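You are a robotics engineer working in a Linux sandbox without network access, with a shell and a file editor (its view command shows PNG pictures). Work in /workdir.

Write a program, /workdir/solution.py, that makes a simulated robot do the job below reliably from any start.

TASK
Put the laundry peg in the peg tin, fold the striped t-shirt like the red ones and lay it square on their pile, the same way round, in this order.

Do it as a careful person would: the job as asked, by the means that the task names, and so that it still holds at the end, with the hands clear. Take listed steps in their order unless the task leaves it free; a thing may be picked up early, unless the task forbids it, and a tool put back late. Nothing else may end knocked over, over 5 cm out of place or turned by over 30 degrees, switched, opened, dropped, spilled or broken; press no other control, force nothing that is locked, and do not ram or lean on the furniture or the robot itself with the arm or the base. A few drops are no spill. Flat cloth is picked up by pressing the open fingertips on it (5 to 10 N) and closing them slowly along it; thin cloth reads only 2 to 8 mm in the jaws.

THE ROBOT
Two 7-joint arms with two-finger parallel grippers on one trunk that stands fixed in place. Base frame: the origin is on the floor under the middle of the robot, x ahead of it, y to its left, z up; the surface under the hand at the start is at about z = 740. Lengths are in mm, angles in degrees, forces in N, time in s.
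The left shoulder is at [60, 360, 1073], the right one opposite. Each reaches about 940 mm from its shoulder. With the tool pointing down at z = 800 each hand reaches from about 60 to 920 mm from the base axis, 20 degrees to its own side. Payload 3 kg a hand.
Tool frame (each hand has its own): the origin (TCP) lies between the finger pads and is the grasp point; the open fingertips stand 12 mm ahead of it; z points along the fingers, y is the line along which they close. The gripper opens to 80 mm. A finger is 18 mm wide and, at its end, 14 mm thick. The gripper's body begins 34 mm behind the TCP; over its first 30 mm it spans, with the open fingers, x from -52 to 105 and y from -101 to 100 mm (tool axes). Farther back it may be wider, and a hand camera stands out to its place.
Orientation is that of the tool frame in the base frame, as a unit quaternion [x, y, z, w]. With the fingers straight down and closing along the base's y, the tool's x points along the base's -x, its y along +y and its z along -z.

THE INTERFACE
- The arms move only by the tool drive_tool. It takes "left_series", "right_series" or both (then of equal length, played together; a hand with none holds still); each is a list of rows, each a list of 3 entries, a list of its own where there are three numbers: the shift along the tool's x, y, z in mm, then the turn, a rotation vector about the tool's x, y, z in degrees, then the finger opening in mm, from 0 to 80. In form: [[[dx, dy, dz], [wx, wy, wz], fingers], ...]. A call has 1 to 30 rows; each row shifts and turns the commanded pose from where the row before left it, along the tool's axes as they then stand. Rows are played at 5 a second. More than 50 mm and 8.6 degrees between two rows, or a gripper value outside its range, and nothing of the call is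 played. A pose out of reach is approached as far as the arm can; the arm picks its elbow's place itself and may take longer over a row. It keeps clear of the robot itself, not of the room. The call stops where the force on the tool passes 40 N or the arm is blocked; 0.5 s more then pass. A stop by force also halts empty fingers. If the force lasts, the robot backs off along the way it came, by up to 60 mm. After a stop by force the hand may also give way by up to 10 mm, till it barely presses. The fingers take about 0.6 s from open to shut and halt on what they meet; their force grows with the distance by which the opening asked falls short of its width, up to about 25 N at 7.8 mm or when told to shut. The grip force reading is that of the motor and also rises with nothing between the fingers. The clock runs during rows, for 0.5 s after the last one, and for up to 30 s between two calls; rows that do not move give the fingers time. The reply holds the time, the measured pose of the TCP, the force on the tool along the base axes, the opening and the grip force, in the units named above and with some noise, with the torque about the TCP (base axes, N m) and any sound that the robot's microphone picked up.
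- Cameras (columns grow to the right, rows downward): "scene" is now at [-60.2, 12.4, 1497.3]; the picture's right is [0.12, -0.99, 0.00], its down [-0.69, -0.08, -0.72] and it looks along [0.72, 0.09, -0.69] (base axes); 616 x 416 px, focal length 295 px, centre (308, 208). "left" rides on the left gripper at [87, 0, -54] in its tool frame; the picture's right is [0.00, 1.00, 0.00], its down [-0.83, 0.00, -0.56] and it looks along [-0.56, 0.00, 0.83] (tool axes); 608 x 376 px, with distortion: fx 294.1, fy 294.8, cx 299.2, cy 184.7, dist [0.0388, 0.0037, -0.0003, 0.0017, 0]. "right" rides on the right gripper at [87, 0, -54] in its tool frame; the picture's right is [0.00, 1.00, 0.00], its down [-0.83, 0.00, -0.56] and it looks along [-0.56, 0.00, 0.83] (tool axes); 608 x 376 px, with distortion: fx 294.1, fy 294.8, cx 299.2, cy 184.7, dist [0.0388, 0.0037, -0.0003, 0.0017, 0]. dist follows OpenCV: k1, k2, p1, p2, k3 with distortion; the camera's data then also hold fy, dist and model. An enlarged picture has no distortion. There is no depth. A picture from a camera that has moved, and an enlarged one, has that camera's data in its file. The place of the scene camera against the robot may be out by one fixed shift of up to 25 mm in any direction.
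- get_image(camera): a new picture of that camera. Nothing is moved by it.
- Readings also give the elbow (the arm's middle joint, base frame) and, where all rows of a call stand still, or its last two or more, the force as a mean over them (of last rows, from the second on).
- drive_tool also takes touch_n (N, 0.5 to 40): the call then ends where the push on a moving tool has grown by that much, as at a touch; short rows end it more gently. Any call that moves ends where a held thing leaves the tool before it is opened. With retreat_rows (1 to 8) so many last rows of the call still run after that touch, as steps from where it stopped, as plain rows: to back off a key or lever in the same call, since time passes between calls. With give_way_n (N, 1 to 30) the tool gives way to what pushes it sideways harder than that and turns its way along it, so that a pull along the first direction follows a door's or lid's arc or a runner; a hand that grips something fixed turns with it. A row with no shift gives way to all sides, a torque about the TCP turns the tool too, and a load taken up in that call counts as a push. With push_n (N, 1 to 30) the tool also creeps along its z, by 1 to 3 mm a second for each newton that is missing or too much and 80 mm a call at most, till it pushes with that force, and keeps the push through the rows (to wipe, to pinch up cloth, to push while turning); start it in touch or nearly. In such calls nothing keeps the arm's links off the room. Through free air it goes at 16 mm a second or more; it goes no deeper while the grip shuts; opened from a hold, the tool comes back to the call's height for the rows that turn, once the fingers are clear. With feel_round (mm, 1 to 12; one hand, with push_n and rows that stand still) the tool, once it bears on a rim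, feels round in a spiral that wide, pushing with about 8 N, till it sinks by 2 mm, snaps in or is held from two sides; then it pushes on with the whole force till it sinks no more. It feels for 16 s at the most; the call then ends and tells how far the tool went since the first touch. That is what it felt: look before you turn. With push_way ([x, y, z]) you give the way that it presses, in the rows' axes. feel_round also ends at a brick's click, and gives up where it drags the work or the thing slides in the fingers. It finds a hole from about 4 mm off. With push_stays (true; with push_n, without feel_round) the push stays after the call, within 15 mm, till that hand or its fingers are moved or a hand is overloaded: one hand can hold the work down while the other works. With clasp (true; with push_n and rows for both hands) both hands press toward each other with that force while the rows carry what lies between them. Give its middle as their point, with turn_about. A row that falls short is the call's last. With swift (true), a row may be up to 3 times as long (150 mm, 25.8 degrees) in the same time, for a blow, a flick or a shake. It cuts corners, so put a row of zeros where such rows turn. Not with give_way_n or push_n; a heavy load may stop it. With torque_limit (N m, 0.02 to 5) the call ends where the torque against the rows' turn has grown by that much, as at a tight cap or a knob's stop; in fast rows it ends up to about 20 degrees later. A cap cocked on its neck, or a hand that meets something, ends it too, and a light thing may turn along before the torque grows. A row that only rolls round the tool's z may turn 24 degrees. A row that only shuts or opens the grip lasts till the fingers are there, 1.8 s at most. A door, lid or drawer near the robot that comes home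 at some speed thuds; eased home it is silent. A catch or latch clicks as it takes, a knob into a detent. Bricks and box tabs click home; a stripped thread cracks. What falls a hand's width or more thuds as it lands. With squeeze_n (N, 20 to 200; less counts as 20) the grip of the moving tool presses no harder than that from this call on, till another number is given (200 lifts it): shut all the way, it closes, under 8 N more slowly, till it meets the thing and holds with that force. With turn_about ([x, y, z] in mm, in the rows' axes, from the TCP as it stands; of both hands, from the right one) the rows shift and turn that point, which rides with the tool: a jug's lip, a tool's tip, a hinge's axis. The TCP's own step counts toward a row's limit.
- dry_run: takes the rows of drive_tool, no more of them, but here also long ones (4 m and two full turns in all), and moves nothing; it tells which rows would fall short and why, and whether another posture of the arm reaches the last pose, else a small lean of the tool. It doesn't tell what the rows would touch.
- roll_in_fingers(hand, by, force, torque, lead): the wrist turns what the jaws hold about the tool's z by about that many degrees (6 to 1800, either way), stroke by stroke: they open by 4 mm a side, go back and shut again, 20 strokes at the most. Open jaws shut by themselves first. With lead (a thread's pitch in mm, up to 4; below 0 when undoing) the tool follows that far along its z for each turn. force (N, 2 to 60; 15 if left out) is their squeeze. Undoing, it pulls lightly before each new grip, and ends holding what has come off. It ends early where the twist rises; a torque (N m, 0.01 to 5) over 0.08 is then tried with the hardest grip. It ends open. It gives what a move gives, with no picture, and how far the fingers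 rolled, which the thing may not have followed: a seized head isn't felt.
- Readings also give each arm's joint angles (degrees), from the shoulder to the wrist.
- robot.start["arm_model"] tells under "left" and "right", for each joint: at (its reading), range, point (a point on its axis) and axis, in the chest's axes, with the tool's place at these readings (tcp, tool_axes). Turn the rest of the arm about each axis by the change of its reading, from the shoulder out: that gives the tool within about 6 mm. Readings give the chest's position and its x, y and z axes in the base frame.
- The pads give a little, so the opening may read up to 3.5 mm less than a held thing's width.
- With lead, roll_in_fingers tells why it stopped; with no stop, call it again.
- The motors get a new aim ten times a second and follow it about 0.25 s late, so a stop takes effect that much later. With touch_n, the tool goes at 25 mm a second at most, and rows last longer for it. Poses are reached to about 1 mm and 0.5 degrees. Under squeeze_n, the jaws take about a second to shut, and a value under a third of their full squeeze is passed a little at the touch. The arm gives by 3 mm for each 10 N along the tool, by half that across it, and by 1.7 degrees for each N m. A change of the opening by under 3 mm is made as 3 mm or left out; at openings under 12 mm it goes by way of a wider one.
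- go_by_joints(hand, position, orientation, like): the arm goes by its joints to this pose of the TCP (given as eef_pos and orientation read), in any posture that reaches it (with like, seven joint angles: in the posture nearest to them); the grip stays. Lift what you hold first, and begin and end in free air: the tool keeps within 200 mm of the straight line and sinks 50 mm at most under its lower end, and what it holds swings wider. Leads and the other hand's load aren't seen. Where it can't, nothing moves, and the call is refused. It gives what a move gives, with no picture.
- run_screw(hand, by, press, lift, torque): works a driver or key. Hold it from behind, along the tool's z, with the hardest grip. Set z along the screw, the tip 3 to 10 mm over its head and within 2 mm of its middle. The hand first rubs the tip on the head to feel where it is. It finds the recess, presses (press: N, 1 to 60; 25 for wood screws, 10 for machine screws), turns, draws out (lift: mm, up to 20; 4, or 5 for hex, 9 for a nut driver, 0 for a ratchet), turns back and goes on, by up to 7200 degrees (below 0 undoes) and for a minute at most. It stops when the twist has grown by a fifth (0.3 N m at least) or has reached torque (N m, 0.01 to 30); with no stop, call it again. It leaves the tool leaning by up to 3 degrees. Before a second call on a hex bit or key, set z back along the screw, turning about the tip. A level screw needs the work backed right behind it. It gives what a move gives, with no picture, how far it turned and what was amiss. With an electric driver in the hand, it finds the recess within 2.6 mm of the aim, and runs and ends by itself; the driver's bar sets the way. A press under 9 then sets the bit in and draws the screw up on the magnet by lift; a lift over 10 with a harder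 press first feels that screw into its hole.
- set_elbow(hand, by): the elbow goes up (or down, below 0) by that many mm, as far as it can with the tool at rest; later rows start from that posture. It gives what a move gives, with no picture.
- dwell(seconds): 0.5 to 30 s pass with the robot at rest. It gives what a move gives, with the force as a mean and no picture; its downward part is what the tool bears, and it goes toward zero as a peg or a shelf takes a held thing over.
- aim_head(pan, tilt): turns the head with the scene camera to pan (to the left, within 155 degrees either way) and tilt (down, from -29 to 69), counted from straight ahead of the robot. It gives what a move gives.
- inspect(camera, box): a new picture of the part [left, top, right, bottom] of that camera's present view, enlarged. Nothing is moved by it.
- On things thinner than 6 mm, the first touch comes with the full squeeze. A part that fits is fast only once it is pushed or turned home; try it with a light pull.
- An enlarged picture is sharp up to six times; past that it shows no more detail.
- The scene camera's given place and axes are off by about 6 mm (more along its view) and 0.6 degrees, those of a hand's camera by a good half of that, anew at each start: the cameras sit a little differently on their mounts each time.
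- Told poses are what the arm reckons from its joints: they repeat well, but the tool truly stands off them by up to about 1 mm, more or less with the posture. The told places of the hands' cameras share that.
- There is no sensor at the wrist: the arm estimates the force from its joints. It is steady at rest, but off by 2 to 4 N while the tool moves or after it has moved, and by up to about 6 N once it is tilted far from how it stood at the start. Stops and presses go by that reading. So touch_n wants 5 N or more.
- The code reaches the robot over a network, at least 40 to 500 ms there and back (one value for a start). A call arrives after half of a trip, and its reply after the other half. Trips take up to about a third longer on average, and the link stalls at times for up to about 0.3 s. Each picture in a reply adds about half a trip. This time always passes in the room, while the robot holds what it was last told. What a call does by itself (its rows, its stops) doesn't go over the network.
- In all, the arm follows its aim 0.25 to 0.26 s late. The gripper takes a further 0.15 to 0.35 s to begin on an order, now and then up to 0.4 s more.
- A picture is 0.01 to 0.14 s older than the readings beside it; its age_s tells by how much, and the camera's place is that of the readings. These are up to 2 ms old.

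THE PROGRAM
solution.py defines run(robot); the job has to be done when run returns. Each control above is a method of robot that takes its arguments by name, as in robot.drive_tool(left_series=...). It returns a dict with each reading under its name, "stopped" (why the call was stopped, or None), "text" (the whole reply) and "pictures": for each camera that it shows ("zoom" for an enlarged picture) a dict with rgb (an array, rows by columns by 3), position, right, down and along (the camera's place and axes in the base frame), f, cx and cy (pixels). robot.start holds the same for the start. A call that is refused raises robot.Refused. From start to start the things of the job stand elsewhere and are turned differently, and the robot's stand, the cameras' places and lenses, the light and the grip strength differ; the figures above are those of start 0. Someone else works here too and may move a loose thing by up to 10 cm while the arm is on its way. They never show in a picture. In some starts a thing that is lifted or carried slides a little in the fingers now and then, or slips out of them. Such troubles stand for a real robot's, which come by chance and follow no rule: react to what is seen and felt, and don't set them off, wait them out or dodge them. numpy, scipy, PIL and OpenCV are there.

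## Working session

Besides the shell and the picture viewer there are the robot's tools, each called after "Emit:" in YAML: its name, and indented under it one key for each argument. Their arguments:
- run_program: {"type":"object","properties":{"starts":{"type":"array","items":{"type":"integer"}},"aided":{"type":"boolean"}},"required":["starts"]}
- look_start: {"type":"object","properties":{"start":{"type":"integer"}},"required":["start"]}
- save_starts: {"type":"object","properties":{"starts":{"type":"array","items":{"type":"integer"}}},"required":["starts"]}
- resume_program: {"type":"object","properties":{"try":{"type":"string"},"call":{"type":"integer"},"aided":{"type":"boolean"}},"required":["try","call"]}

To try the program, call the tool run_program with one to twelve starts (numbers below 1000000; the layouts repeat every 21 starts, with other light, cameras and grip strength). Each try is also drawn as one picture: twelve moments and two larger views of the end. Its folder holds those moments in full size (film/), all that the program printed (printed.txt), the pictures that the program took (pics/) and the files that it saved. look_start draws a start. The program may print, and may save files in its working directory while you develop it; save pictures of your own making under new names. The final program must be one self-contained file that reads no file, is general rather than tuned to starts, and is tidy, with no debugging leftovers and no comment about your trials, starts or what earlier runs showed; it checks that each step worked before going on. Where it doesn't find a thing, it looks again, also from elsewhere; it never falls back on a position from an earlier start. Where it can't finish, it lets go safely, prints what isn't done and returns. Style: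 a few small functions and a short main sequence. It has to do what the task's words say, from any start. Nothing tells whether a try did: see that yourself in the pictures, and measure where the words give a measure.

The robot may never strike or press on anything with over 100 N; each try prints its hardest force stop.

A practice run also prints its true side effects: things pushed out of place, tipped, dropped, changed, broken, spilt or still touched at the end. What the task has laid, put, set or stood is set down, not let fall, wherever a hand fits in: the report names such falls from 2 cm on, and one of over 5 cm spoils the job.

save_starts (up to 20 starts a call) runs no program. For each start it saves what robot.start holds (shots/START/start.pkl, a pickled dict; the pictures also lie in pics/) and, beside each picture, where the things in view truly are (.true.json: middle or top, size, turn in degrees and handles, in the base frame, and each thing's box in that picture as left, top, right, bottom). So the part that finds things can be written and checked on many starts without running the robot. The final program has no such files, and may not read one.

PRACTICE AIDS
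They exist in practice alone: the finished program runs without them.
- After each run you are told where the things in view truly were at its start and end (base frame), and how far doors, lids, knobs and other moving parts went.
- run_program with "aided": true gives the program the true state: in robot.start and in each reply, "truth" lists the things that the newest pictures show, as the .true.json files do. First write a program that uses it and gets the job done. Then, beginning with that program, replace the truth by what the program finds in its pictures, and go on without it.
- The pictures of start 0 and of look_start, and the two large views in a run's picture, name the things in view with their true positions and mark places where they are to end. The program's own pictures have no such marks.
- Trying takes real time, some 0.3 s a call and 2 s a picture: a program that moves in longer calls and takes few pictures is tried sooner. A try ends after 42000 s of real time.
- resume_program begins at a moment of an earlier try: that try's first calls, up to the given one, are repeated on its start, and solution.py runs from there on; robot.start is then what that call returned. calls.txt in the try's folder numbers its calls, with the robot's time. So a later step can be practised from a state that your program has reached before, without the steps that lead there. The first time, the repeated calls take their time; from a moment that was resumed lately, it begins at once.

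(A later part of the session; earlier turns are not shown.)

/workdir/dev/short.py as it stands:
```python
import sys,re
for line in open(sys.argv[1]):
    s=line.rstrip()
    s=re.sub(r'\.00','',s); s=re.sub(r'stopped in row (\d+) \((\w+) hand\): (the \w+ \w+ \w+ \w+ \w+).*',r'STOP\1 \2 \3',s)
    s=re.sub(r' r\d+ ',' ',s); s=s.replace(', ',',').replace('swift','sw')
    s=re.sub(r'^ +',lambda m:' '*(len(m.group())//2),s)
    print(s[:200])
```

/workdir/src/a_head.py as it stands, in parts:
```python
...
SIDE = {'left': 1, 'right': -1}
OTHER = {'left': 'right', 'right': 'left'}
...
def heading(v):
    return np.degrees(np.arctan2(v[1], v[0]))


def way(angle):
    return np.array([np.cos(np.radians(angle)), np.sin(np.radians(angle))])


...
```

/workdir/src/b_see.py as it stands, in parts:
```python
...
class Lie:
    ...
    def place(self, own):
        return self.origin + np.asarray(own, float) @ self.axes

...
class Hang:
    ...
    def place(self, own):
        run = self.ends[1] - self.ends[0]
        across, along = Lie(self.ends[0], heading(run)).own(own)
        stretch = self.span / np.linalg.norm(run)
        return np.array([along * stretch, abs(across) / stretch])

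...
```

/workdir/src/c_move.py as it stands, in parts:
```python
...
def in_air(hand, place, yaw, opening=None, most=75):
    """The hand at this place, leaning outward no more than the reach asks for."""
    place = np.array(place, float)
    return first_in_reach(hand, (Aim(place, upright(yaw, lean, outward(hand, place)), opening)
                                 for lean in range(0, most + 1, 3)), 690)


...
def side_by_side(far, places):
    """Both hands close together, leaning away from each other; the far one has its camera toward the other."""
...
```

Emit:
run_program:
  starts: [0,1,2,4,7,9,10,13,3,16,5,6]
  aided: true

```text
start 0: the program ran to its end; ended at 69 s after 35 calls; force stops 0; side effects: none; picture: runs/015_start0/film.png
truly, at the start (base frame, mm): laundry peg middle [622.0, -131.0, 748.0], turned -34.0 degrees; tin top [740.0, 400.0, 744.0], turned 0.0 degrees; striped t-shirt middle [801.0, 102.0, 762.0], its own corners (two of the hem, then the upper outer ends) [[752.0, 74.0, 743.0], [804.0, 108.0, 742.0], [839.0, 43.0, 741.0], [747.0, 212.0, 742.0]], the middle of its top edge [843.0, 141.0, 742.0], 22% lying open; folded red t-shirt middle [763.0, -341.0, 771.0], turned -64.0 degrees; folded red t-shirt middle [760.0, -341.0, 750.0], turned -67.0 degrees; peg tin middle [740.0, 400.0, 757.0], turned 0.0 degrees
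truly, at the end (base frame, mm): laundry peg middle [622.0, -131.0, 748.0], turned -34.0 degrees; tin top [740.0, 400.0, 744.0], turned 0.0 degrees; striped t-shirt middle [786.0, 105.0, 757.0], its own corners (two of the hem, then the upper outer ends) [[708.0, 87.0, 741.0], [792.0, 109.0, 741.0], [826.0, 19.0, 741.0], [757.0, 226.0, 742.0]], the middle of its top edge [846.0, 136.0, 745.0], 26% lying open; peg tin middle [740.0, 400.0, 757.0], turned 0.0 degrees; folded red t-shirt middle [763.0, -341.0, 771.0], turned -64.0 degrees; folded red t-shirt middle [760.0, -341.0, 750.0], turned -67.0 degrees
B dt4.0 w0.0 g20 > w0.0 g20;
B dt3.1 w3.2 g25 > w3.2 g25;
B dt7.2 w4.9 g4 > w4.7 g3;
B dt3.8 w3.1 g25 > w2.9 g25;
B dt4.1 w1.8 g25 > w1.8 g24;
B dt3.9 w2.3 g25 > w2.2 g24;
B dt3.5 w2.2 g25 > w2.2 g25;
sim time 69.2

start 1: the program ran to its end; ended at 70 s after 35 calls; force stops 0; side effects: none; picture: runs/015_start1/film.png
truly, at the start (base frame, mm): laundry peg middle [690.0, -282.0, 748.0], turned -3.0 degrees; tin top [740.0, 250.0, 744.0], turned 0.0 degrees; striped t-shirt middle [721.0, -50.0, 762.0], its own corners (two of the hem, then the upper outer ends) [[670.0, -72.0, 743.0], [725.0, -44.0, 742.0], [752.0, -112.0, 741.0], [679.0, 66.0, 742.0]], the middle of its top edge [767.0, -15.0, 742.0], 22% lying open; peg tin middle [740.0, 250.0, 757.0], turned 0.0 degrees; folded red t-shirt middle [835.0, -435.0, 771.0], turned -78.0 degrees; folded red t-shirt middle [834.0, -426.0, 750.0], turned -80.0 degrees
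truly, at the end (base frame, mm): laundry peg middle [690.0, -282.0, 748.0], turned -3.0 degrees; tin top [740.0, 250.0, 744.0], turned 0.0 degrees; striped t-shirt middle [714.0, -39.0, 756.0], its own corners (two of the hem, then the upper outer ends) [[654.0, -55.0, 742.0], [721.0, -42.0, 741.0], [758.0, -120.0, 741.0], [684.0, 88.0, 742.0]], the middle of its top edge [775.0, -15.0, 743.0], 27% lying open; peg tin middle [740.0, 250.0, 757.0], turned 0.0 degrees; folded red t-shirt middle [834.0, -426.0, 750.0], turned -80.0 degrees; folded red t-shirt middle [835.0, -435.0, 771.0], turned -78.0 degrees
C dt3.6 w1.5 g30 > w1.5 g31;
C dt7.2 w4.8 g4 > w4.5 g4;
C dt4.5 w0.0 g24 > w0.0 g23;
C dt3.5 w2.2 g30 > w2.2 g30;
C dt3.3 w0.0 g22 > w0.0 g21;
C dt3.3 w0.0 g24 > w0.0 g24;
C dt7.1 w3.0 g12 > w3.0 g11;
sim time 70.4

start 2: the program ran to its end; ended at 62 s after 35 calls; force stops 0; side effects: none; picture: runs/015_start2/film.png
truly, at the start (base frame, mm): laundry peg middle [671.0, -228.0, 748.0], turned -78.0 degrees; tin top [740.0, 250.0, 744.0], turned 0.0 degrees; striped t-shirt middle [708.0, -57.0, 762.0], its own corners (two of the hem, then the upper outer ends) [[653.0, -63.0, 743.0], [714.0, -53.0, 742.0], [720.0, -126.0, 741.0], [703.0, 66.0, 742.0]], the middle of its top edge [763.0, -39.0, 742.0], 22% lying open; peg tin middle [740.0, 250.0, 757.0], turned 0.0 degrees; folded red t-shirt middle [773.0, -421.0, 771.0], turned -74.0 degrees; folded red t-shirt middle [771.0, -413.0, 750.0], turned -77.0 degrees
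truly, at the end (base frame, mm): laundry peg middle [671.0, -228.0, 748.0], turned -78.0 degrees; tin top [740.0, 250.0, 744.0], turned 0.0 degrees; striped t-shirt middle [690.0, -38.0, 756.0], its own corners (two of the hem, then the upper outer ends) [[644.0, -46.0, 744.0], [707.0, -50.0, 741.0], [695.0, -134.0, 741.0], [688.0, 89.0, 743.0]], the middle of its top edge [756.0, -35.0, 742.0], 25% lying open; folded red t-shirt middle [771.0, -413.0, 750.0], turned -77.0 degrees; folded red t-shirt middle [773.0, -421.0, 771.0], turned -74.0 degrees; peg tin middle [740.0, 250.0, 757.0], turned 0.0 degrees
D dt3.2 w2.8 g24 > w2.6 g25;
D dt3.6 w0.0 g14 > w0.0 g14;
D dt3.5 w2.8 g30 > w2.8 g29;
D dt3.4 w3.6 g29 > w3.4 g29;
D dt7.0 w0.0 g11 > w0.0 g12;
D dt3.3 w2.2 g29 > w2.2 g29;
D dt3.3 w3.0 g29 > w3.0 g29;
sim time 61.6

start 4: the program ran to its end; ended at 78 s after 34 calls; force stops 0; side effects: yd tee is still touched; picture: runs/015_start4/film.png
truly, at the start (base frame, mm): laundry peg middle [663.0, -196.0, 748.0], turned -82.0 degrees; tin top [740.0, 350.0, 744.0], turned 0.0 degrees; striped t-shirt middle [689.0, 44.0, 762.0], its own corners (two of the hem, then the upper outer ends) [[636.0, 29.0, 743.0], [694.0, 49.0, 742.0], [711.0, -22.0, 741.0], [664.0, 165.0, 742.0]], the middle of its top edge [740.0, 72.0, 742.0], 22% lying open; folded red t-shirt middle [688.0, -373.0, 771.0], turned -90.0 degrees; folded red t-shirt middle [686.0, -371.0, 750.0], turned -92.0 degrees; peg tin middle [740.0, 350.0, 757.0], turned 0.0 degrees
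truly, at the end (base frame, mm): laundry peg middle [663.0, -196.0, 748.0], turned -82.0 degrees; tin top [740.0, 350.0, 744.0], turned 0.0 degrees; striped t-shirt middle [676.0, 62.0, 756.0], its own corners (two of the hem, then the upper outer ends) [[609.0, 47.0, 741.0], [693.0, 57.0, 741.0], [700.0, -24.0, 741.0], [659.0, 192.0, 742.0]], the middle of its top edge [740.0, 76.0, 744.0], 25% lying open; peg tin middle [740.0, 350.0, 757.0], turned 0.0 degrees; folded red t-shirt middle [688.0, -373.0, 771.0], turned -90.0 degrees; folded red t-shirt middle [686.0, -371.0, 750.0], turned -92.0 degrees
E (10.2) dt9.4 w4.3 g10 > w4.0 g10;
E (12.2) dt9.0 w4.3 g6 > w4.0 g5;
E (11.9) dt8.7 w3.3 g5 > w3.3 g5;
E (11.2) dt3.9 w3.0 g31 > w3.0 g31;
E (11.9) dt8.1 w2.0 g0 > w0.0 g24;
TIME UP
sim time 77.5

start 7: the program ran to its end; ended at 72 s after 38 calls; force stops 0; side effects: none; picture: runs/015_start7/film.png
truly, at the start (base frame, mm): laundry peg middle [664.0, -202.0, 748.0], turned -179.0 degrees; tin top [740.0, 350.0, 744.0], turned 0.0 degrees; striped t-shirt middle [735.0, 8.0, 762.0], its own corners (two of the hem, then the upper outer ends) [[693.0, -28.0, 743.0], [737.0, 15.0, 742.0], [784.0, -41.0, 741.0], [659.0, 106.0, 741.0]], the middle of its top edge [768.0, 55.0, 742.0], 22% lying open; peg tin middle [740.0, 350.0, 757.0], turned 0.0 degrees; folded red t-shirt middle [741.0, -358.0, 771.0], turned -84.0 degrees; folded red t-shirt middle [741.0, -352.0, 750.0], turned -87.0 degrees
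truly, at the end (base frame, mm): laundry peg middle [664.0, -202.0, 748.0], turned -179.0 degrees; tin top [740.0, 350.0, 744.0], turned 0.0 degrees; striped t-shirt middle [705.0, 14.0, 756.0], its own corners (two of the hem, then the upper outer ends) [[661.0, -15.0, 742.0], [718.0, 18.0, 741.0], [766.0, -73.0, 741.0], [644.0, 139.0, 742.0]], the middle of its top edge [758.0, 52.0, 742.0], 27% lying open; folded red t-shirt middle [741.0, -352.0, 750.0], turned -87.0 degrees; folded red t-shirt middle [741.0, -358.0, 771.0], turned -84.0 degrees; peg tin middle [740.0, 350.0, 757.0], turned 0.0 degrees
F weak-> dt7.8 w4.1 g6 > w4.1 g6;
F dt3.2 w0.0 g27 > w0.0 g27;
F weak-> dt7.8 w3.8 g12 > w3.8 g12;
F dt3.0 w1.7 g36 > w1.7 g36;
F dt2.6 w2.6 g36 > w2.6 g36;
F weak-> dt7.8 w4.3 g4 > w2.3 g36;
F dt2.6 w0.0 g26 > w0.0 g27;
sim time 71.9

start 9: the program ran to its end; ended at 78 s after 29 calls; force stops 0; side effects: yd tee is still touched; picture: runs/015_start9/film.png
truly, at the start (base frame, mm): laundry peg middle [794.0, -301.0, 748.0], turned -29.0 degrees; tin top [740.0, 250.0, 744.0], turned 0.0 degrees; striped t-shirt middle [702.0, -75.0, 762.0], its own corners (two of the hem, then the upper outer ends) [[653.0, -102.0, 743.0], [706.0, -69.0, 742.0], [739.0, -135.0, 741.0], [652.0, 37.0, 742.0]], the middle of its top edge [746.0, -38.0, 742.0], 22% lying open; peg tin middle [740.0, 250.0, 757.0], turned 0.0 degrees
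truly, at the end (base frame, mm): laundry peg middle [794.0, -301.0, 748.0], turned -29.0 degrees; tin top [740.0, 250.0, 744.0], turned 0.0 degrees; striped t-shirt middle [688.0, -54.0, 755.0], its own corners (two of the hem, then the upper outer ends) [[635.0, -87.0, 742.0], [704.0, -59.0, 741.0], [741.0, -142.0, 741.0], [641.0, 65.0, 742.0]], the middle of its top edge [743.0, -28.0, 743.0], 25% lying open; peg tin middle [740.0, 250.0, 757.0], turned 0.0 degrees
G dt5.3 w2.4 g30 > w2.4 g30;
G dt8.8 w8.2 g3 > w3.6 g24;
G dt9.2 w0.0 g23 > w0.0 g23;
G dt4.5 w2.9 g22 > w2.9 g21;
G dt8.4 w0.0 g8 > w0.0 g8;
TIME UP
sim time 77.8

start 10: the program ran to its end; ended at 61 s after 31 calls; force stops 0; side effects: none; picture: runs/015_start10/film.png
truly, at the start (base frame, mm): laundry peg middle [578.0, -136.0, 748.0], turned 104.0 degrees; tin top [740.0, 300.0, 744.0], turned 0.0 degrees; striped t-shirt middle [762.0, -1.0, 762.0], its own corners (two of the hem, then the upper outer ends) [[725.0, -42.0, 743.0], [763.0, 6.0, 742.0], [817.0, -44.0, 741.0], [675.0, 87.0, 742.0]], the middle of its top edge [790.0, 50.0, 742.0], 22% lying open; peg tin middle [740.0, 300.0, 757.0], turned 0.0 degrees
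truly, at the end (base frame, mm): laundry peg middle [578.0, -136.0, 748.0], turned 104.0 degrees; tin top [740.0, 300.0, 744.0], turned 0.0 degrees; striped t-shirt middle [740.0, 7.0, 756.0], its own corners (two of the hem, then the upper outer ends) [[675.0, -52.0, 741.0], [738.0, -2.0, 742.0], [807.0, -52.0, 741.0], [665.0, 111.0, 742.0]], the middle of its top edge [789.0, 49.0, 744.0], 26% lying open; peg tin middle [740.0, 300.0, 757.0], turned 0.0 degrees; folded red t-shirt middle [841.0, -394.0, 750.0], turned -95.0 degrees; folded red t-shirt middle [842.0, -395.0, 771.0], turned -92.0 degrees
H dt7.6 w3.9 g9 > w3.9 g8;
H dt3.3 w2.0 g44 > w2.0 g44;
H dt3.1 w2.3 g44 > w2.3 g45;
H dt3.3 w1.6 g44 > w1.6 g44;
H dt7.5 w3.1 g5 > w2.0 g44;
H dt3.2 w3.1 g45 > w3.1 g44;
sim time 60.7

start 13: the program ran to its end; ended at 75 s after 37 calls; force stops 0; side effects: none; picture: runs/015_start13/film.png
truly, at the start (base frame, mm): laundry peg middle [761.0, -152.0, 748.0], turned -54.0 degrees; tin top [740.0, 350.0, 744.0], turned 0.0 degrees; striped t-shirt middle [767.0, 52.0, 762.0], its own corners (two of the hem, then the upper outer ends) [[716.0, 30.0, 743.0], [771.0, 58.0, 742.0], [798.0, -10.0, 741.0], [725.0, 168.0, 742.0]], the middle of its top edge [813.0, 87.0, 742.0], 22% lying open; peg tin middle [740.0, 350.0, 757.0], turned 0.0 degrees; folded red t-shirt middle [813.0, -328.0, 771.0], turned -74.0 degrees; folded red t-shirt middle [812.0, -320.0, 750.0], turned -77.0 degrees
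truly, at the end (base frame, mm): laundry peg middle [761.0, -152.0, 748.0], turned -54.0 degrees; tin top [740.0, 350.0, 744.0], turned 0.0 degrees; striped t-shirt middle [749.0, 65.0, 757.0], its own corners (two of the hem, then the upper outer ends) [[676.0, 53.0, 741.0], [766.0, 63.0, 741.0], [784.0, -15.0, 741.0], [720.0, 180.0, 741.0]], the middle of its top edge [812.0, 84.0, 744.0], 25% lying open; peg tin middle [740.0, 350.0, 757.0], turned 0.0 degrees; folded red t-shirt middle [812.0, -320.0, 750.0], turned -77.0 degrees; folded red t-shirt middle [813.0, -328.0, 771.0], turned -74.0 degrees
E (12.1) dt8.2 w4.1 g6 > w4.1 g7;
E (12.1) dt8.2 w3.6 g5 > w3.6 g5;
E (9.4) dt4.0 w2.2 g37 > w2.2 g36;
E (10.9) dt8.4 w4.1 g9 > w4.1 g9;
E (10.5) dt9.3 w3.9 g9 > w3.2 g7;
E (12.2) dt6.0 w0.0 g28 > w0.0 g28;
sim time 74.8

start 3: the program ran to its end; ended at 18 s after 14 calls; force stops 0; side effects: yd pile was pushed out of place; picture: runs/015_start3/film.png
truly, at the start (base frame, mm): laundry peg middle [604.0, -82.0, 748.0], turned 130.0 degrees; tin top [740.0, 350.0, 744.0], turned 0.0 degrees; striped t-shirt middle [737.0, 79.0, 762.0], its own corners (two of the hem, then the upper outer ends) [[695.0, 44.0, 743.0], [740.0, 86.0, 742.0], [785.0, 28.0, 741.0], [665.0, 179.0, 742.0]], the middle of its top edge [773.0, 125.0, 742.0], 22% lying open; peg tin middle [740.0, 350.0, 757.0], turned 0.0 degrees
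truly, at the end (base frame, mm): laundry peg middle [604.0, -82.0, 748.0], turned 130.0 degrees; tin top [740.0, 350.0, 744.0], turned 0.0 degrees; striped t-shirt middle [737.0, 79.0, 762.0], its own corners (two of the hem, then the upper outer ends) [[695.0, 44.0, 743.0], [740.0, 86.0, 742.0], [785.0, 28.0, 741.0], [665.0, 179.0, 742.0]], the middle of its top edge [773.0, 125.0, 742.0], 22% lying open; folded red t-shirt middle [652.0, -244.0, 771.0], turned -81.0 degrees; folded red t-shirt middle [653.0, -235.0, 750.0], turned -84.0 degrees; peg tin middle [740.0, 350.0, 757.0], turned 0.0 degrees
pile [ 857. -389.  220.  178.  -28.]
near [ 641. -248.  218.  178.   10.]
^^^^^^^^^^^^^^
  File "solution.py", line 971, in push_pile_to
    pile = push_pile(arms, pile, -90 * np.sign(across), abs(across), share * turn)
  File "solution.py", line 1161, in g
    try: r = fn(*a, **k)
             ~~^^^^^^^^^
  File "solution.py", line 958, in push_pile
    arms.travel({'right': [aim(0, 30, 110), aim(0, 30, 20)]})
                           ~~~^^^^^^^^^^^^
  File "solution.py", line 956, in aim
    spot = centre - (FOLDED[side != 0] / 2 + 10 + back) * way(toward)
                     ~~~~~~^^^^^^^^^^^
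TypeError: tuple indices must be integers or slices, not numpy.bool

sim time 18.0

start 16: the program ran to its end; ended at 19 s after 14 calls; force stops 0; side effects: yd pile was pushed out of place; picture: runs/015_start16/film.png
truly, at the start (base frame, mm): laundry peg middle [616.0, -137.0, 748.0], turned 106.0 degrees; tin top [740.0, 350.0, 744.0], turned 0.0 degrees; striped t-shirt middle [692.0, 27.0, 762.0], its own corners (two of the hem, then the upper outer ends) [[641.0, 4.0, 743.0], [696.0, 33.0, 742.0], [724.0, -35.0, 741.0], [648.0, 142.0, 742.0]], the middle of its top edge [738.0, 62.0, 742.0], 22% lying open; peg tin middle [740.0, 350.0, 757.0], turned 0.0 degrees; folded red t-shirt middle [777.0, -353.0, 771.0], turned -76.0 degrees; folded red t-shirt middle [775.0, -344.0, 750.0], turned -79.0 degrees
truly, at the end (base frame, mm): laundry peg middle [616.0, -137.0, 748.0], turned 106.0 degrees; tin top [740.0, 350.0, 744.0], turned 0.0 degrees; striped t-shirt middle [692.0, 27.0, 762.0], its own corners (two of the hem, then the upper outer ends) [[641.0, 4.0, 743.0], [696.0, 33.0, 742.0], [724.0, -35.0, 741.0], [648.0, 142.0, 742.0]], the middle of its top edge [738.0, 62.0, 742.0], 22% lying open; folded red t-shirt middle [646.0, -292.0, 771.0], turned -76.0 degrees; folded red t-shirt middle [645.0, -284.0, 750.0], turned -79.0 degrees; peg tin middle [740.0, 350.0, 757.0], turned 0.0 degrees
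pile [ 773. -359.  223.  181.   14.]
near [ 643. -298.  222.  181.   14.]
^^^^^^^^^^^^^^
  File "solution.py", line 971, in push_pile_to
    pile = push_pile(arms, pile, -90 * np.sign(across), abs(across), share * turn)
  File "solution.py", line 1161, in g
    try: r = fn(*a, **k)
             ~~^^^^^^^^^
  File "solution.py", line 958, in push_pile
    arms.travel({'right': [aim(0, 30, 110), aim(0, 30, 20)]})
                           ~~~^^^^^^^^^^^^
  File "solution.py", line 956, in aim
    spot = centre - (FOLDED[side != 0] / 2 + 10 + back) * way(toward)
                     ~~~~~~^^^^^^^^^^^
TypeError: tuple indices must be integers or slices, not numpy.bool

sim time 18.2

start 5: the program ran to its end; ended at 144 s after 81 calls; force stops 0; side effects: none; picture: runs/015_start5/film.png
truly, at the start (base frame, mm): laundry peg middle [833.0, -294.0, 748.0], turned 168.0 degrees; tin top [790.0, 200.0, 744.0], turned 0.0 degrees; striped t-shirt middle [782.0, -70.0, 762.0], its own corners (two of the hem, then the upper outer ends) [[728.0, -84.0, 743.0], [787.0, -65.0, 742.0], [804.0, -136.0, 741.0], [758.0, 51.0, 742.0]], the middle of its top edge [833.0, -43.0, 742.0], 22% lying open; peg tin middle [790.0, 200.0, 757.0], turned 0.0 degrees; folded red t-shirt middle [788.0, -536.0, 771.0], turned -81.0 degrees; folded red t-shirt middle [788.0, -527.0, 750.0], turned -83.0 degrees
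truly, at the end (base frame, mm): laundry peg middle [833.0, -294.0, 748.0], turned 168.0 degrees; tin top [790.0, 200.0, 744.0], turned 0.0 degrees; striped t-shirt middle [782.0, -70.0, 762.0], its own corners (two of the hem, then the upper outer ends) [[728.0, -84.0, 743.0], [787.0, -65.0, 742.0], [804.0, -136.0, 741.0], [758.0, 51.0, 742.0]], the middle of its top edge [833.0, -43.0, 742.0], 22% lying open; folded red t-shirt middle [788.0, -536.0, 771.0], turned -81.0 degrees; folded red t-shirt middle [788.0, -527.0, 750.0], turned -83.0 degrees; peg tin middle [790.0, 200.0, 757.0], turned 0.0 degrees
fold -125 . . . . . .
fold 45 . . . 15/2 STOP
carry -125 right . . . . . . . . .
carry -125 left STOP
carry -40 right . . . . 109/20 102/20 156/27 224/31 179/20
carry -40 left 362/76 346/78 263/100 256/127 385/166 379/169 389/169 414/169 375/156
carry 45 right 12/1 . . . 125/18 120/18 175/25 231/29 183/18
carry 45 left 423/78 402/78 314/99 219/126 392/166 386/169 395/169 419/169 387/158
sim time 143.9

start 6: the program ran to its end; ended at 148 s after 90 calls; force stops 0; side effects: none; picture: runs/015_start6/film.png
truly, at the start (base frame, mm): laundry peg middle [717.0, -52.0, 748.0], turned 0.0 degrees; tin top [790.0, 400.0, 744.0], turned 0.0 degrees; striped t-shirt middle [731.0, 33.0, 763.0], its own corners (two of the hem, then the upper outer ends) [[673.0, 31.0, 742.0], [737.0, 36.0, 742.0], [735.0, -38.0, 751.0], [736.0, 156.0, 741.0]], the middle of its top edge [787.0, 46.0, 742.0], 22% lying open; peg tin middle [790.0, 400.0, 757.0], turned 0.0 degrees; folded red t-shirt middle [754.0, -358.0, 771.0], turned -104.0 degrees; folded red t-shirt middle [752.0, -356.0, 750.0], turned -107.0 degrees
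truly, at the end (base frame, mm): laundry peg middle [717.0, -52.0, 748.0], turned 0.0 degrees; tin top [790.0, 400.0, 744.0], turned 0.0 degrees; striped t-shirt middle [731.0, 33.0, 763.0], its own corners (two of the hem, then the upper outer ends) [[673.0, 31.0, 742.0], [737.0, 36.0, 742.0], [735.0, -38.0, 751.0], [736.0, 156.0, 741.0]], the middle of its top edge [787.0, 46.0, 742.0], 22% lying open; folded red t-shirt middle [754.0, -358.0, 771.0], turned -104.0 degrees; folded red t-shirt middle [752.0, -356.0, 750.0], turned -107.0 degrees; peg tin middle [790.0, 400.0, 757.0], turned 0.0 degrees
fold -125 . . . . . .
fold 45 . . . . 50/10 .
carry -125 right 269/11 197/7 71/8 136/27 243/54 209/51 169/44 195/42 163/33
carry -125 left 339/55 306/57 258/83 283/113 383/150 363/148 350/148 361/145 354/143
carry -40 right 147/4 58/1 . 61/14 218/45 188/43 174/38 213/35 144/26
carry -40 left 339/70 321/71 241/93 251/119 365/157 346/158 332/155 343/153 333/150
carry 45 right 12/1 17/3 . 46/10 254/41 234/40 216/35 236/32 175/23
carry 45 left 388/78 371/78 286/99 227/127 370/159 352/159 342/156 349/151 339/148
sim time 147.6
```

```bash
cd /workdir; python3 dev/short.py runs/015_start5/log.txt | sed -n '10,62p' | sed 's/ F\[[^]]*\] w[0-9.]* g[0-9]*//g'
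```

```text
#10 t18.6 sw L[380,520,1100] R[378,-520,1097]
#11 t22.1 sw L[552,-29,894] R[700,-291,895]
#12 t23.8 L[549,-160,835] R[699,-160,834]
#13 t25.4 L[550,-70,872] R[699,-71,872]
#14 t27.7 L[548,44,925] R[699,45,926]
#15 t32.1 L[550,132,881] R[699,145,875]
#16 t34.5 L[549,162,865] R[699,169,860] stopped in row 3 (left hand): the arm was blocked (arm near the other arm); the commanded pose is now the measured one
#17 t36.5 L[520,282,896] R[669,48,891]
#18 t39.8 sw L[379,520,1100] R[381,-520,1100]
#19 t42.7 sw L[549,23,897] R[698,-234,897]
#20 t44.5 L[549,-105,834] R[699,-105,834]
#21 t45.6 L[549,-75,852] R[699,-75,853]
#22 t47.3 L[553,-61,948] R[694,-109,946]
#23 t48.9 L[602,-92,1020] R[715,-191,1020]
#24 t51.2 L[743,-179,1016] R[781,-324,1016]
#25 t52.6 L[710,-187,970] R[749,-332,970]
#26 t54.9 L[621,-211,885] R[661,-357,885]
#27 t56.5 L[525,-237,850] R[563,-381,850]
#28 t58.5 L[491,-246,894] R[529,-392,894]
#29 t60.6 L[461,-126,923] R[501,-511,924]
#30 t63.9 sw L[380,520,1100] R[379,-521,1101]
#31 t66.2 sw L[700,26,895] R[547,-235,893]
#32 t69.0 L[699,-61,853] R[550,-147,853] stopped in row 5 (left hand): the arm was blocked (arm near the other arm); the commanded pose is now the measured one
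#33 t70.4 L[669,58,885] R[519,-268,884]
#34 t73.1 sw L[379,519,1101] R[381,-520,1101]
#35 t76.3 sw L[548,111,893] R[699,-150,895]
#36 t78.2 L[549,-21,836] R[698,-21,834]
#37 t79.2 L[548,11,851] R[699,12,853]
#38 t80.9 L[553,23,948] R[695,-26,947]
#39 t83.2 L[602,-17,1020] R[716,-116,1020]
#40 t85.0 L[658,-65,1018] R[755,-215,1017]
#41 t86.1 L[659,-67,1015] R[752,-238,1002]
#42 t87.1 L[654,-72,1005] R[729,-256,973]
#43 t88.1 L[647,-77,999] R[701,-271,952]
#44 t89.3 L[614,-102,976] R[632,-300,929]
#45 t90.6 L[584,19,1006] R[603,-420,960]
#46 t92.7 sw L[519,181,1035] R[529,-453,1006]
#47 t94.8 sw L[519,181,1034] R[533,-393,984]
#48 t95.7 L[520,181,1033] R[534,-356,969]
#49 t96.6 L[522,181,1031] R[535,-319,958]
#50 t97.5 L[522,182,1030] R[537,-296,957]
#51 t98.4 L[522,182,1030] R[542,-286,961]
#52 t99.3 L[523,182,1029] R[554,-284,964]
#53 t100.2 L[523,182,1029] R[564,-286,964]
#54 t101.0 L[524,182,1028] R[568,-286,960]
#55 t101.9 L[524,182,1028] R[568,-289,955]
#56 t104.1 L[521,152,1016] R[564,-294,950]
#57 t106.5 L[502,222,1031] R[544,-374,970]
#58 t107.8 sw L[500,227,1031] R[503,-410,1001]
#59 t110.8 sw L[549,194,895] R[699,-66,895]
#60 t112.3 L[548,76,839] R[699,64,835]
#61 t113.7 L[549,96,852] R[699,97,853]
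#62 t115.5 L[553,109,947] R[694,61,946]
```

View /workdir/runs/015_start5/film.png

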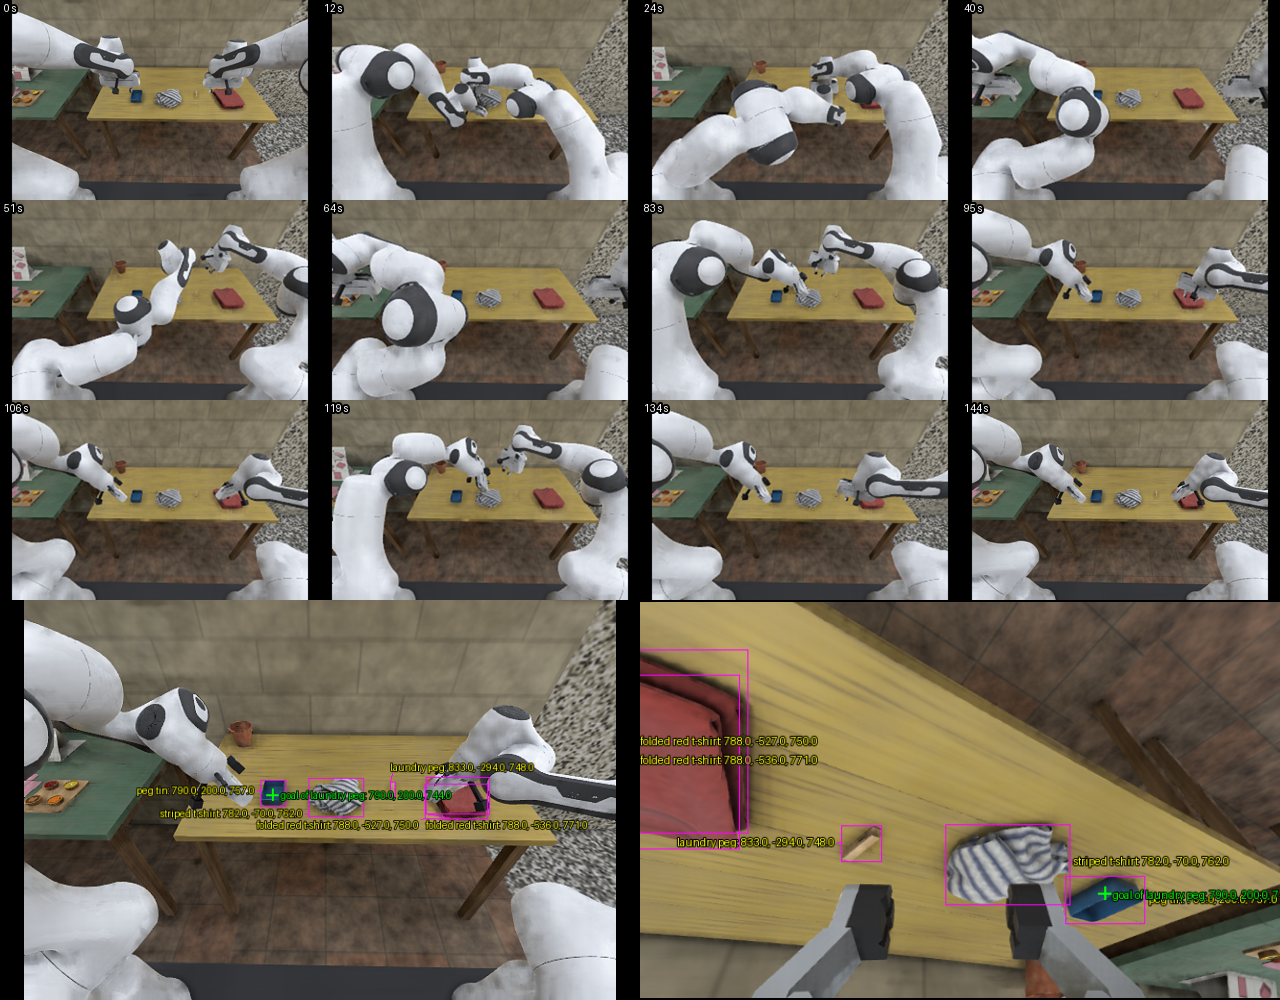

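```bash
cd /workdir && cat > dev/kin.py <<'E'
import pickle,numpy as np
from scipy.spatial.transform import Rotation as Rot
from scipy.optimize import least_squares
S=pickle.load(open('/workdir/shots/0/start.pkl','rb')); M=S['arm_model']; CH=np.array(S['chest position'])
def rot(a,t):
    K=np.array([[0,-a[2],a[1]],[a[2],0,-a[0]],[-a[1],a[0],0]]); return np.eye(3)+np.sin(t)*K+(1-np.cos(t))*K@K
def fk(h,q):
    m=M[h]; R=np.eye(3); t=np.zeros(3); pts=[]; axes=[]
    for j,a in zip(m['joints'],q):
        p=np.array(j['point']); ax=np.array(j['axis']); pts.append(R@p+t+CH); axes.append(R@ax)
        r=rot(ax,np.radians(a-j['at'])); t=t+R@(p-r@p); R=R@r
    return R@m['tcp']+t+CH,R@np.array(m['tool_axes']).T,np.array(pts),np.array(axes)
def lim(h): return np.array([j['range'] for j in M[h]['joints']]).T
def ik(h,place,turn,q0=None,q3=0.0,w3=0.02):
    q0=np.array([0,30,0,80,0,60,0.]) if q0 is None else np.array(q0,float); T=turn.as_matrix()
    def f(q):
        p,R,_,_=fk(h,q); return np.r_[p-place,3*Rot.from_matrix(R@T.T).as_rotvec(degrees=True),w3*(q[2]-q3)]
    r=least_squares(f,q0); return r.x,np.linalg.norm(r.fun[:6])
if __name__=='__main__':
    for h in M:
        if isinstance(M[h],dict):
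            for j in M[h]['joints']: print(h,j)
            print({k:v for k,v in M[h].items() if k!='joints'})
        else: print(h,M[h])
E
python3 -c "
import pickle;S=pickle.load(open('shots/0/start.pkl','rb'));print(list(S));print(S['arm_model'])"
```

```text
['stopped', 'text', 'time_s', 'left_eef_pos', 'left_orientation', 'left_contact_force', 'left_moment', 'left_width', 'left_grasp_force', 'left_joint angles', 'left_elbow', 'right_eef_pos', 'right_orientation', 'right_contact_force', 'right_moment', 'right_width', 'right_grasp_force', 'right_joint angles', 'right_elbow', 'chest position', 'chest axes', 'head pan, tilt', 'pictures', 'arm_model']
{'left': {'at': [0.55, -14.4, -0.15, 134.28, -0.05, 60.15, 0.37], 'range': [[-164.0, 164.0], [-99.0, 99.0], [-164.0, 164.0], [6.0, 174.0], [-164.0, 164.0], [-33.0, 179.0], [-209.0, 119.0]], 'point': [[60.0, 360.0, 0.0], [60.0, 360.0, 0.0], [-18.6, 360.8, 306.1], [61.3, 360.2, 326.6], [435.4, 357.5, 206.9], [435.4, 357.5, 206.9], [523.3, 356.8, 99.8]], 'axis': [[0.0, 0.0, -1.0], [0.0096, 1.0, 0.0], [0.2487, -0.0024, -0.9686], [0.007, 1.0, -0.0007], [-0.8671, 0.0064, 0.4981], [0.0074, 1.0, 0.0], [0.0005, 0.0, 1.0]], 'slides': [False, False, False, False, False, False, False], 'tcp': [523.3, 356.9, -0.2], 'tool_axes': [[-1.0, 0.0009, 0.0005], [0.0009, 1.0, 0.0], [-0.0005, 0.0, -1.0]]}, 'right': {'at': [15.34, 16.77, 4.51, 97.53, -1.43, 65.76, 20.27], 'range': [[-164.0, 164.0], [-99.0, 99.0], [-164.0, 164.0], [6.0, 174.0], [-164.0, 164.0], [-33.0, 179.0], [-209.0, 119.0]], 'point': [[60.0, -360.0, 0.0], [60.0, -360.0, 0.0], [147.9, -335.9, 302.6], [222.1, -308.8, 278.8], [583.1, -177.8, 196.3], [583.1, -177.8, 196.3], [665.7, -147.4, 89.3]], 'axis': [[0.0, 0.0, 1.0], [-0.2645, 0.9644, 0.0], [0.2782, 0.0763, 0.9575], [-0.3364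, 0.9415, 0.0227], [0.8555, 0.3155, -0.4106], [-0.3461, 0.9382, 0.0], [-0.0001, -0.0001, -1.0]], 'slides': [False, False, False, False, False, False, False], 'tcp': [665.7, -147.4, -10.7], 'tool_axes': [[-1.0, 0.0004, 0.0001], [0.0004, 1.0, -0.0001], [-0.0001, -0.0001, -1.0]]}}
```

```bash
cd /workdir && cat > dev/kin.py <<'E'
import pickle,numpy as np
from scipy.spatial.transform import Rotation as Rot
from scipy.optimize import least_squares
S=pickle.load(open('/workdir/shots/0/start.pkl','rb')); M={h:{k:np.array(v) for k,v in m.items()} for h,m in S['arm_model'].items()}; CH=np.array([0,0,1073.])
def rot(a,t):
    K=np.array([[0,-a[2],a[1]],[a[2],0,-a[0]],[-a[1],a[0],0]]); return np.eye(3)+np.sin(t)*K+(1-np.cos(t))*K@K
def fk(h,q):
    m=M[h]; R=np.eye(3); t=np.zeros(3); pts=[]; axes=[]
    for p,ax,at,a in zip(m['point'],m['axis'],m['at'],q):
        pts.append(R@p+t+CH); axes.append(R@ax)
        r=rot(ax,np.radians(a-at)); t=t+R@(p-r@p); R=R@r
    return R@m['tcp']+t+CH,R@m['tool_axes'].T,np.array(pts),np.array(axes)
def follow(h,q,place,turn,steps=12,gain=0.0):
    """resolved-rate tracking with minimum joint motion"""
    q=np.array(q,float); lo,hi=M[h]['range'].T
    p0,R0,_,_=fk(h,q); R0=Rot.from_matrix(R0); rv=(turn*R0.inv()).as_rotvec()
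    for s in list(np.linspace(0,1,steps+1)[1:])+[1]*3:
        pt=p0+s*(place-p0); Rt=Rot.from_rotvec(s*rv)*R0
        for _ in range(3):
            p,R,P,A=fk(h,q); J=np.vstack([np.cross(A,p-P).T,200*A.T]); e=np.r_[pt-p,200*(Rt*Rot.from_matrix(R).inv()).as_rotvec()]
            Ji=J.T@np.linalg.inv(J@J.T+25*np.eye(6)); null=(np.eye(7)-Ji@J)@(-gain*np.radians(q)*[0,0,1,0,0,0,0])
            q=np.clip(q+np.degrees(Ji@e+null),lo,hi)
    p,R,_,_=fk(h,q); return q,np.linalg.norm(p-place),np.degrees((turn*Rot.from_matrix(R).inv()).magnitude())
E
cat > dev/t_kin.py <<'E'
import sys; sys.path.insert(0,'/workdir/dev')
from kin import *
for f in 'a_head b_see c_move'.split(): exec(open(f'/workdir/src/{f}.py').read())
def at(far, c, a, z): return side_by_side(far, {far: np.append(np.array(c) + 75 * way(a), z), OTHER[far]: np.append(np.array(c) - 75 * way(a), z)})
def seq(name,L):
    print(name); q={h:follow(h,M[h]['at'],*in_air(h,[380,520*SIDE[h],1100],0)[:2],gain=.2)[0] for h in SIDE}
    for aims in L:
        s=''
        for h in SIDE:
            q[h],e,d=follow(h,q[h],*aims[h][:2],gain=.05); f=aims[h].turn.apply([0,0,1])
            s+=f' {h[0]}{aims[h].place.round().astype(int)} lean{np.degrees(np.arccos(-f[2])):3.0f}@{heading(f):4.0f} q{q[h].round().astype(int)} e{e:.0f}/{d:.0f} |'
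        print(s)
Z=835
for y0, far in ((-40, 'right'), (-125, 'left'), (45, 'left')):
    s = np.array([624., y0 + 20]); c = np.array([636, min(-240, y0 - 160)]); end = c - 95 * way(15); top = end + 225 * way(15); T = 15 + 90 * SIDE[far]
    seq(f'carry {y0} {far}', [at(far, s, 0, 752), at(far, s + [0, 30], 0, 852), at(far, s + [0, 20], T / 4, 947), at(far, .75 * s + .25 * top, .55 * T, 1020), at(far, top, T, 1016),at(far, end + 100 * way(15), T, 885), at(far, end, T, 808)])
E
python3 dev/t_kin.py; cat dev/e5.py | head -40; cat runs/012_start0/printed.txt | head -30; for n in 1 3 4 5 6 8 9 10; do cat runs/014_start$n/printed.txt | grep -v sim; done
```

```text
carry -40 right
 l[549 -20 752] lean 20@ -30 q[ 36  41  -3 119 -33   0  38] e0/0 | r[699 -20 752] lean 16@-180 q[21 68  9 56 -2 71 26] e0/0 |
 l[549  10 852] lean 24@ -31 q[ 30  25   1 130 -34   1  35] e0/0 | r[699  10 852] lean 14@-180 q[26 59  4 56  4 77 27] e0/0 |
 l[553  24 947] lean 43@ -41 q[ 36  16 -11 138 -41 -21  21] e0/0 | r[695 -24 947] lean 20@ 161 q[24 50  1 60 13 86 40] e0/0 |
 l[ 602  -17 1020] lean 47@ -51 q[-24  28  52 122 -62  -4   5] e0/0 | r[ 715 -116 1020] lean 20@ 139 q[17 38 -2 70 18 84 53] e0/0 |
 l[ 742 -134 1016] lean 41@ -65 q[  0  56  50  75 -27  29 -69] e0/0 | r[ 781 -279 1016] lean 20@ 105 q[ 4 39 -4 70 23 77 70] e0/0 |
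 l[ 621 -166  885] lean 27@ -85 q[ 18  48  28  88   0  29 -72] e0/0 | r[ 660 -311  885] lean 20@ 105 q[  1  26  -1 111  26  51  58] e0/0 |
 l[ 525 -192  808] lean 20@-105 q[ 35  48  15  93  13  31 -71] e0/0 | r[ 564 -337  808] lean 20@ 105 q[ -1  23   1 130  33  37  46] e0/0 |
carry -125 left
 l[ 699 -105  752] lean  4@ -36 q[ 30  71  10  54 -12  52  41] e0/0 | r[ 549 -105  752] lean 20@  30 q[ 25  36   3 134   3 -10  -6] e0/0 |
 l[699 -75 852] lean  4@-180 q[31 61  5 55 -3 67 35] e0/0 | r[549 -75 852] lean 24@  30 q[ 31  21   0 139   5  -4  -4] e0/0 |
 l[691 -52 947] lean 14@-154 q[29 53  2 54 10 81 54] e0/0 | r[ 557 -118  947] lean 42@  41 q[-12  13  26 145 -44 -19   0] e0/0 |
 l[ 698  -78 1020] lean 20@-122 q[30 50  0 52 20 80 84] e0/0 | r[ 618 -205 1020] lean 40@  46 q[  -4   18    5  109 -128  -33   47] e3/1 |
 l[ 742 -179 1016] lean 28@ -38 q[ 56  59 -35  52  36  49 119] e0/11 | r[ 781 -324 1016] lean 22@  46 q[ 164  -52 -164    6 -164  -33  119] e418/111 |
 l[ 621 -211  885] lean 20@ -75 q[ 65  55 -30  73  48  47 119] e0/5 | r[ 660 -356  885] lean 14@ 103 q[ 164  -99 -164    6 -164  -33   61] e249/68 |
 l[ 525 -237  808] lean 20@ -75 q[ 74  55 -27  85  54  34 119] e0/4 | r[ 564 -382  808] lean 20@ 135 q[ 164  -99 -164    6 -164  -33   59] e288/74 |
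carry 45 left
 l[699  65 752] lean 20@-180 q[17 67 10 58 -1 74 23] e0/0 | r[549  65 752] lean 20@  30 q[ 37  44   0 112 -36   5  42] e0/0 |
 l[699  95 852] lean 20@-180 q[18 53  4 68  4 78 19] e0/0 | r[549  95 852] lean 24@  32 q[ 37  33   4 115 -33   9  41] e0/0 |
 l[691 118 947] lean 20@-154 q[17 39  0 79 14 78 39] e0/0 | r[557  52 947] lean 43@  48 q[ 29  22   2 126 -50 -15  26] e0/0 |
 l[ 698   61 1020] lean 20@-122 q[21 34 -1 78 21 74 71] e0/0 | r[ 618  -66 1020] lean 43@  53 q[-50  37  73 128 -52   8 -35] e0/0 |
 l[ 742 -134 1016] lean 20@ -36 q[ 53  55 -32  54  30  57 119] e0/11 | r[ 781 -279 1016] lean 23@  50 q[ -43   42   58   95  -25   45 -122] e0/0 |
 l[ 621 -166  885] lean 20@ -75 q[ 59  47 -22  84  41  40 119] e0/3 | r[ 660 -311  885] lean 15@ 103 q[ -24   28   27  113    4   45 -139] e0/0 |
 l[ 525 -192  808] lean 20@ -75 q[ 66  47 -17  96  47  26 119] e0/2 | r[ 564 -337  808] lean 20@ 135 q[ -11   26   11  125   13   45 -147] e0/0 |

import os
_N = int(os.getcwd().split('start')[-1].split('_')[0]) if 'start' in os.getcwd() else 0
def dev_run(robot):
    arms = Arms(robot); table = Table(arms); table.middle = table.free_middle()
    pile = table.pile = find_pile(arms, table); c = pile.centre; print('pile', np.round(np.hstack(pile)))
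    if _N in (0, 2):
        push = 8 if _N == 0 else 20
        a = on_table('right', c, pile.angle); arms.move({'right': [raised(a, 150, 80), raised(a, 52)]})
        arms.move({'right': [arms.now('right')] * 8}, push_n=push); n = arms.now('right'); print('z', n.place, arms.readings['right_contact_force'])
        arms.move({'right': Aim(n.place + [-30, 0, 0], n.turn)}, step=15, push_n=push); print(arms.now('right').place, arms.readings['right_contact_force'])
    else:
        a = on_table('right', c + 140 * way(pile.angle - 90), pile.angle + 90); arms.move({'right': [raised(a, 150, 80), raised(a, 8)]})
        n = arms.now('right')
        arms.move({'right': Aim(n.place + np.append(65 * way(pile.angle + 90), 0), n.turn)}, step=10, touch_n=15); print(arms.now('right').place - n.place, arms.readings['right_contact_force'])
    rise(arms, ['right']); print('pile', np.round(np.hstack(find_pile(arms, table))))
[]
Traceback (most recent call last):
  File "solution.py", line 1050, in run
    try: (globals().get('dev_run') or _run)(robot)
         ~~~~~~~~~~~~~~~~~~~~~~~~~~~~~~~~~~^^^^^^^
  File "solution.py", line 992, in dev_run
    (pile_test if _N < 2 else hands_test)(arms)
    ~~~~~~~~~~~~~~~~~~~~~~~~~~~~~~~~~~~~~^^^^^^
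  File "solution.py", line 967, in pile_test
    c = np.array(r[0][0][:2], float)
                 ~^^^
IndexError: list index out of range

sim time 1.9
0 0
fold -115 right . . 85/0 . .
fold 0 right . . 65/3 . .
fold 20 left . . . . .
fold 80 left . . . . .
carry -100 right . 100/4 . . . .
carry -100 left . . . . . .
carry 60 right . . . . . .
carry 60 left . . . . . .
0 30
fold -115 right . . . . .
fold 0 right . . . . .
fold 20 left . . . . .
fold 80 left . . . . .
carry -100 right . 136/6 . . . .
carry -100 left . . . . . .
carry 60 right 81/0 236/20 . . . .
carry 60 left . 56/0 . . . .
-30 -30
fold -115 right . . 126/0 158/4 218/14
fold 0 right . 51/0 173/7 187/14 233/27
fold 20 left STOP
fold 80 left 19/0 . 4/0 . 35/1
carry -100 right . 182/10 155/38 . . .
carry -100 left STOP
carry 60 right . 180/16 . . . .
carry 60 left . 16/0 . . . .
-30 0
fold -115 right . . 123/0 . .
fold 0 right . . . . 101/12
fold 20 left STOP
fold 80 left . . . . .
carry -100 right . . . . . .
carry -100 left . . . . . .
carry 60 right . 12/1 . . . .
carry 60 left . . . . . .
-30 30
fold -115 right . 26/0 128/0 150/4 .
fold 0 right . . . . .
fold 20 left . . . . .
fold 80 left . . . . .
carry -100 right 12/0 203/11 . . . .
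carry -100 left . . . . . .
carry 60 right 100/0 242/20 99/25 . . .
carry 60 left . 56/0 . . . .
-30 60
fold -115 right . 83/0 150/0 195/5 273/13
fold 0 right STOP
fold 20 left STOP
fold 80 left STOP
carry -100 right . . . . . .
carry -100 left . . . . . .
carry 60 right . 138/12 . . . .
carry 60 left . . . . . .
-15 15
fold -115 right . . 113/0 . .
fold 0 right . . . . 52/5
fold 20 left . . . . .
fold 80 left . . . . .
carry -100 right . 199/12 . . . .
carry -100 left . . . . . .
carry 60 right 86/0 236/20 8/2 . . .
carry 60 left . 86/0 . . . .
-15 45
fold -115 right . . 120/0 107/3 .
fold 0 right . . . . 32/0
fold 20 left . . . . .
fold 80 left . . . . .
carry -100 right . . . . . .
carry -100 left . . . . . .
carry 60 right . . . . . .
carry 60 left . . . . . .
```

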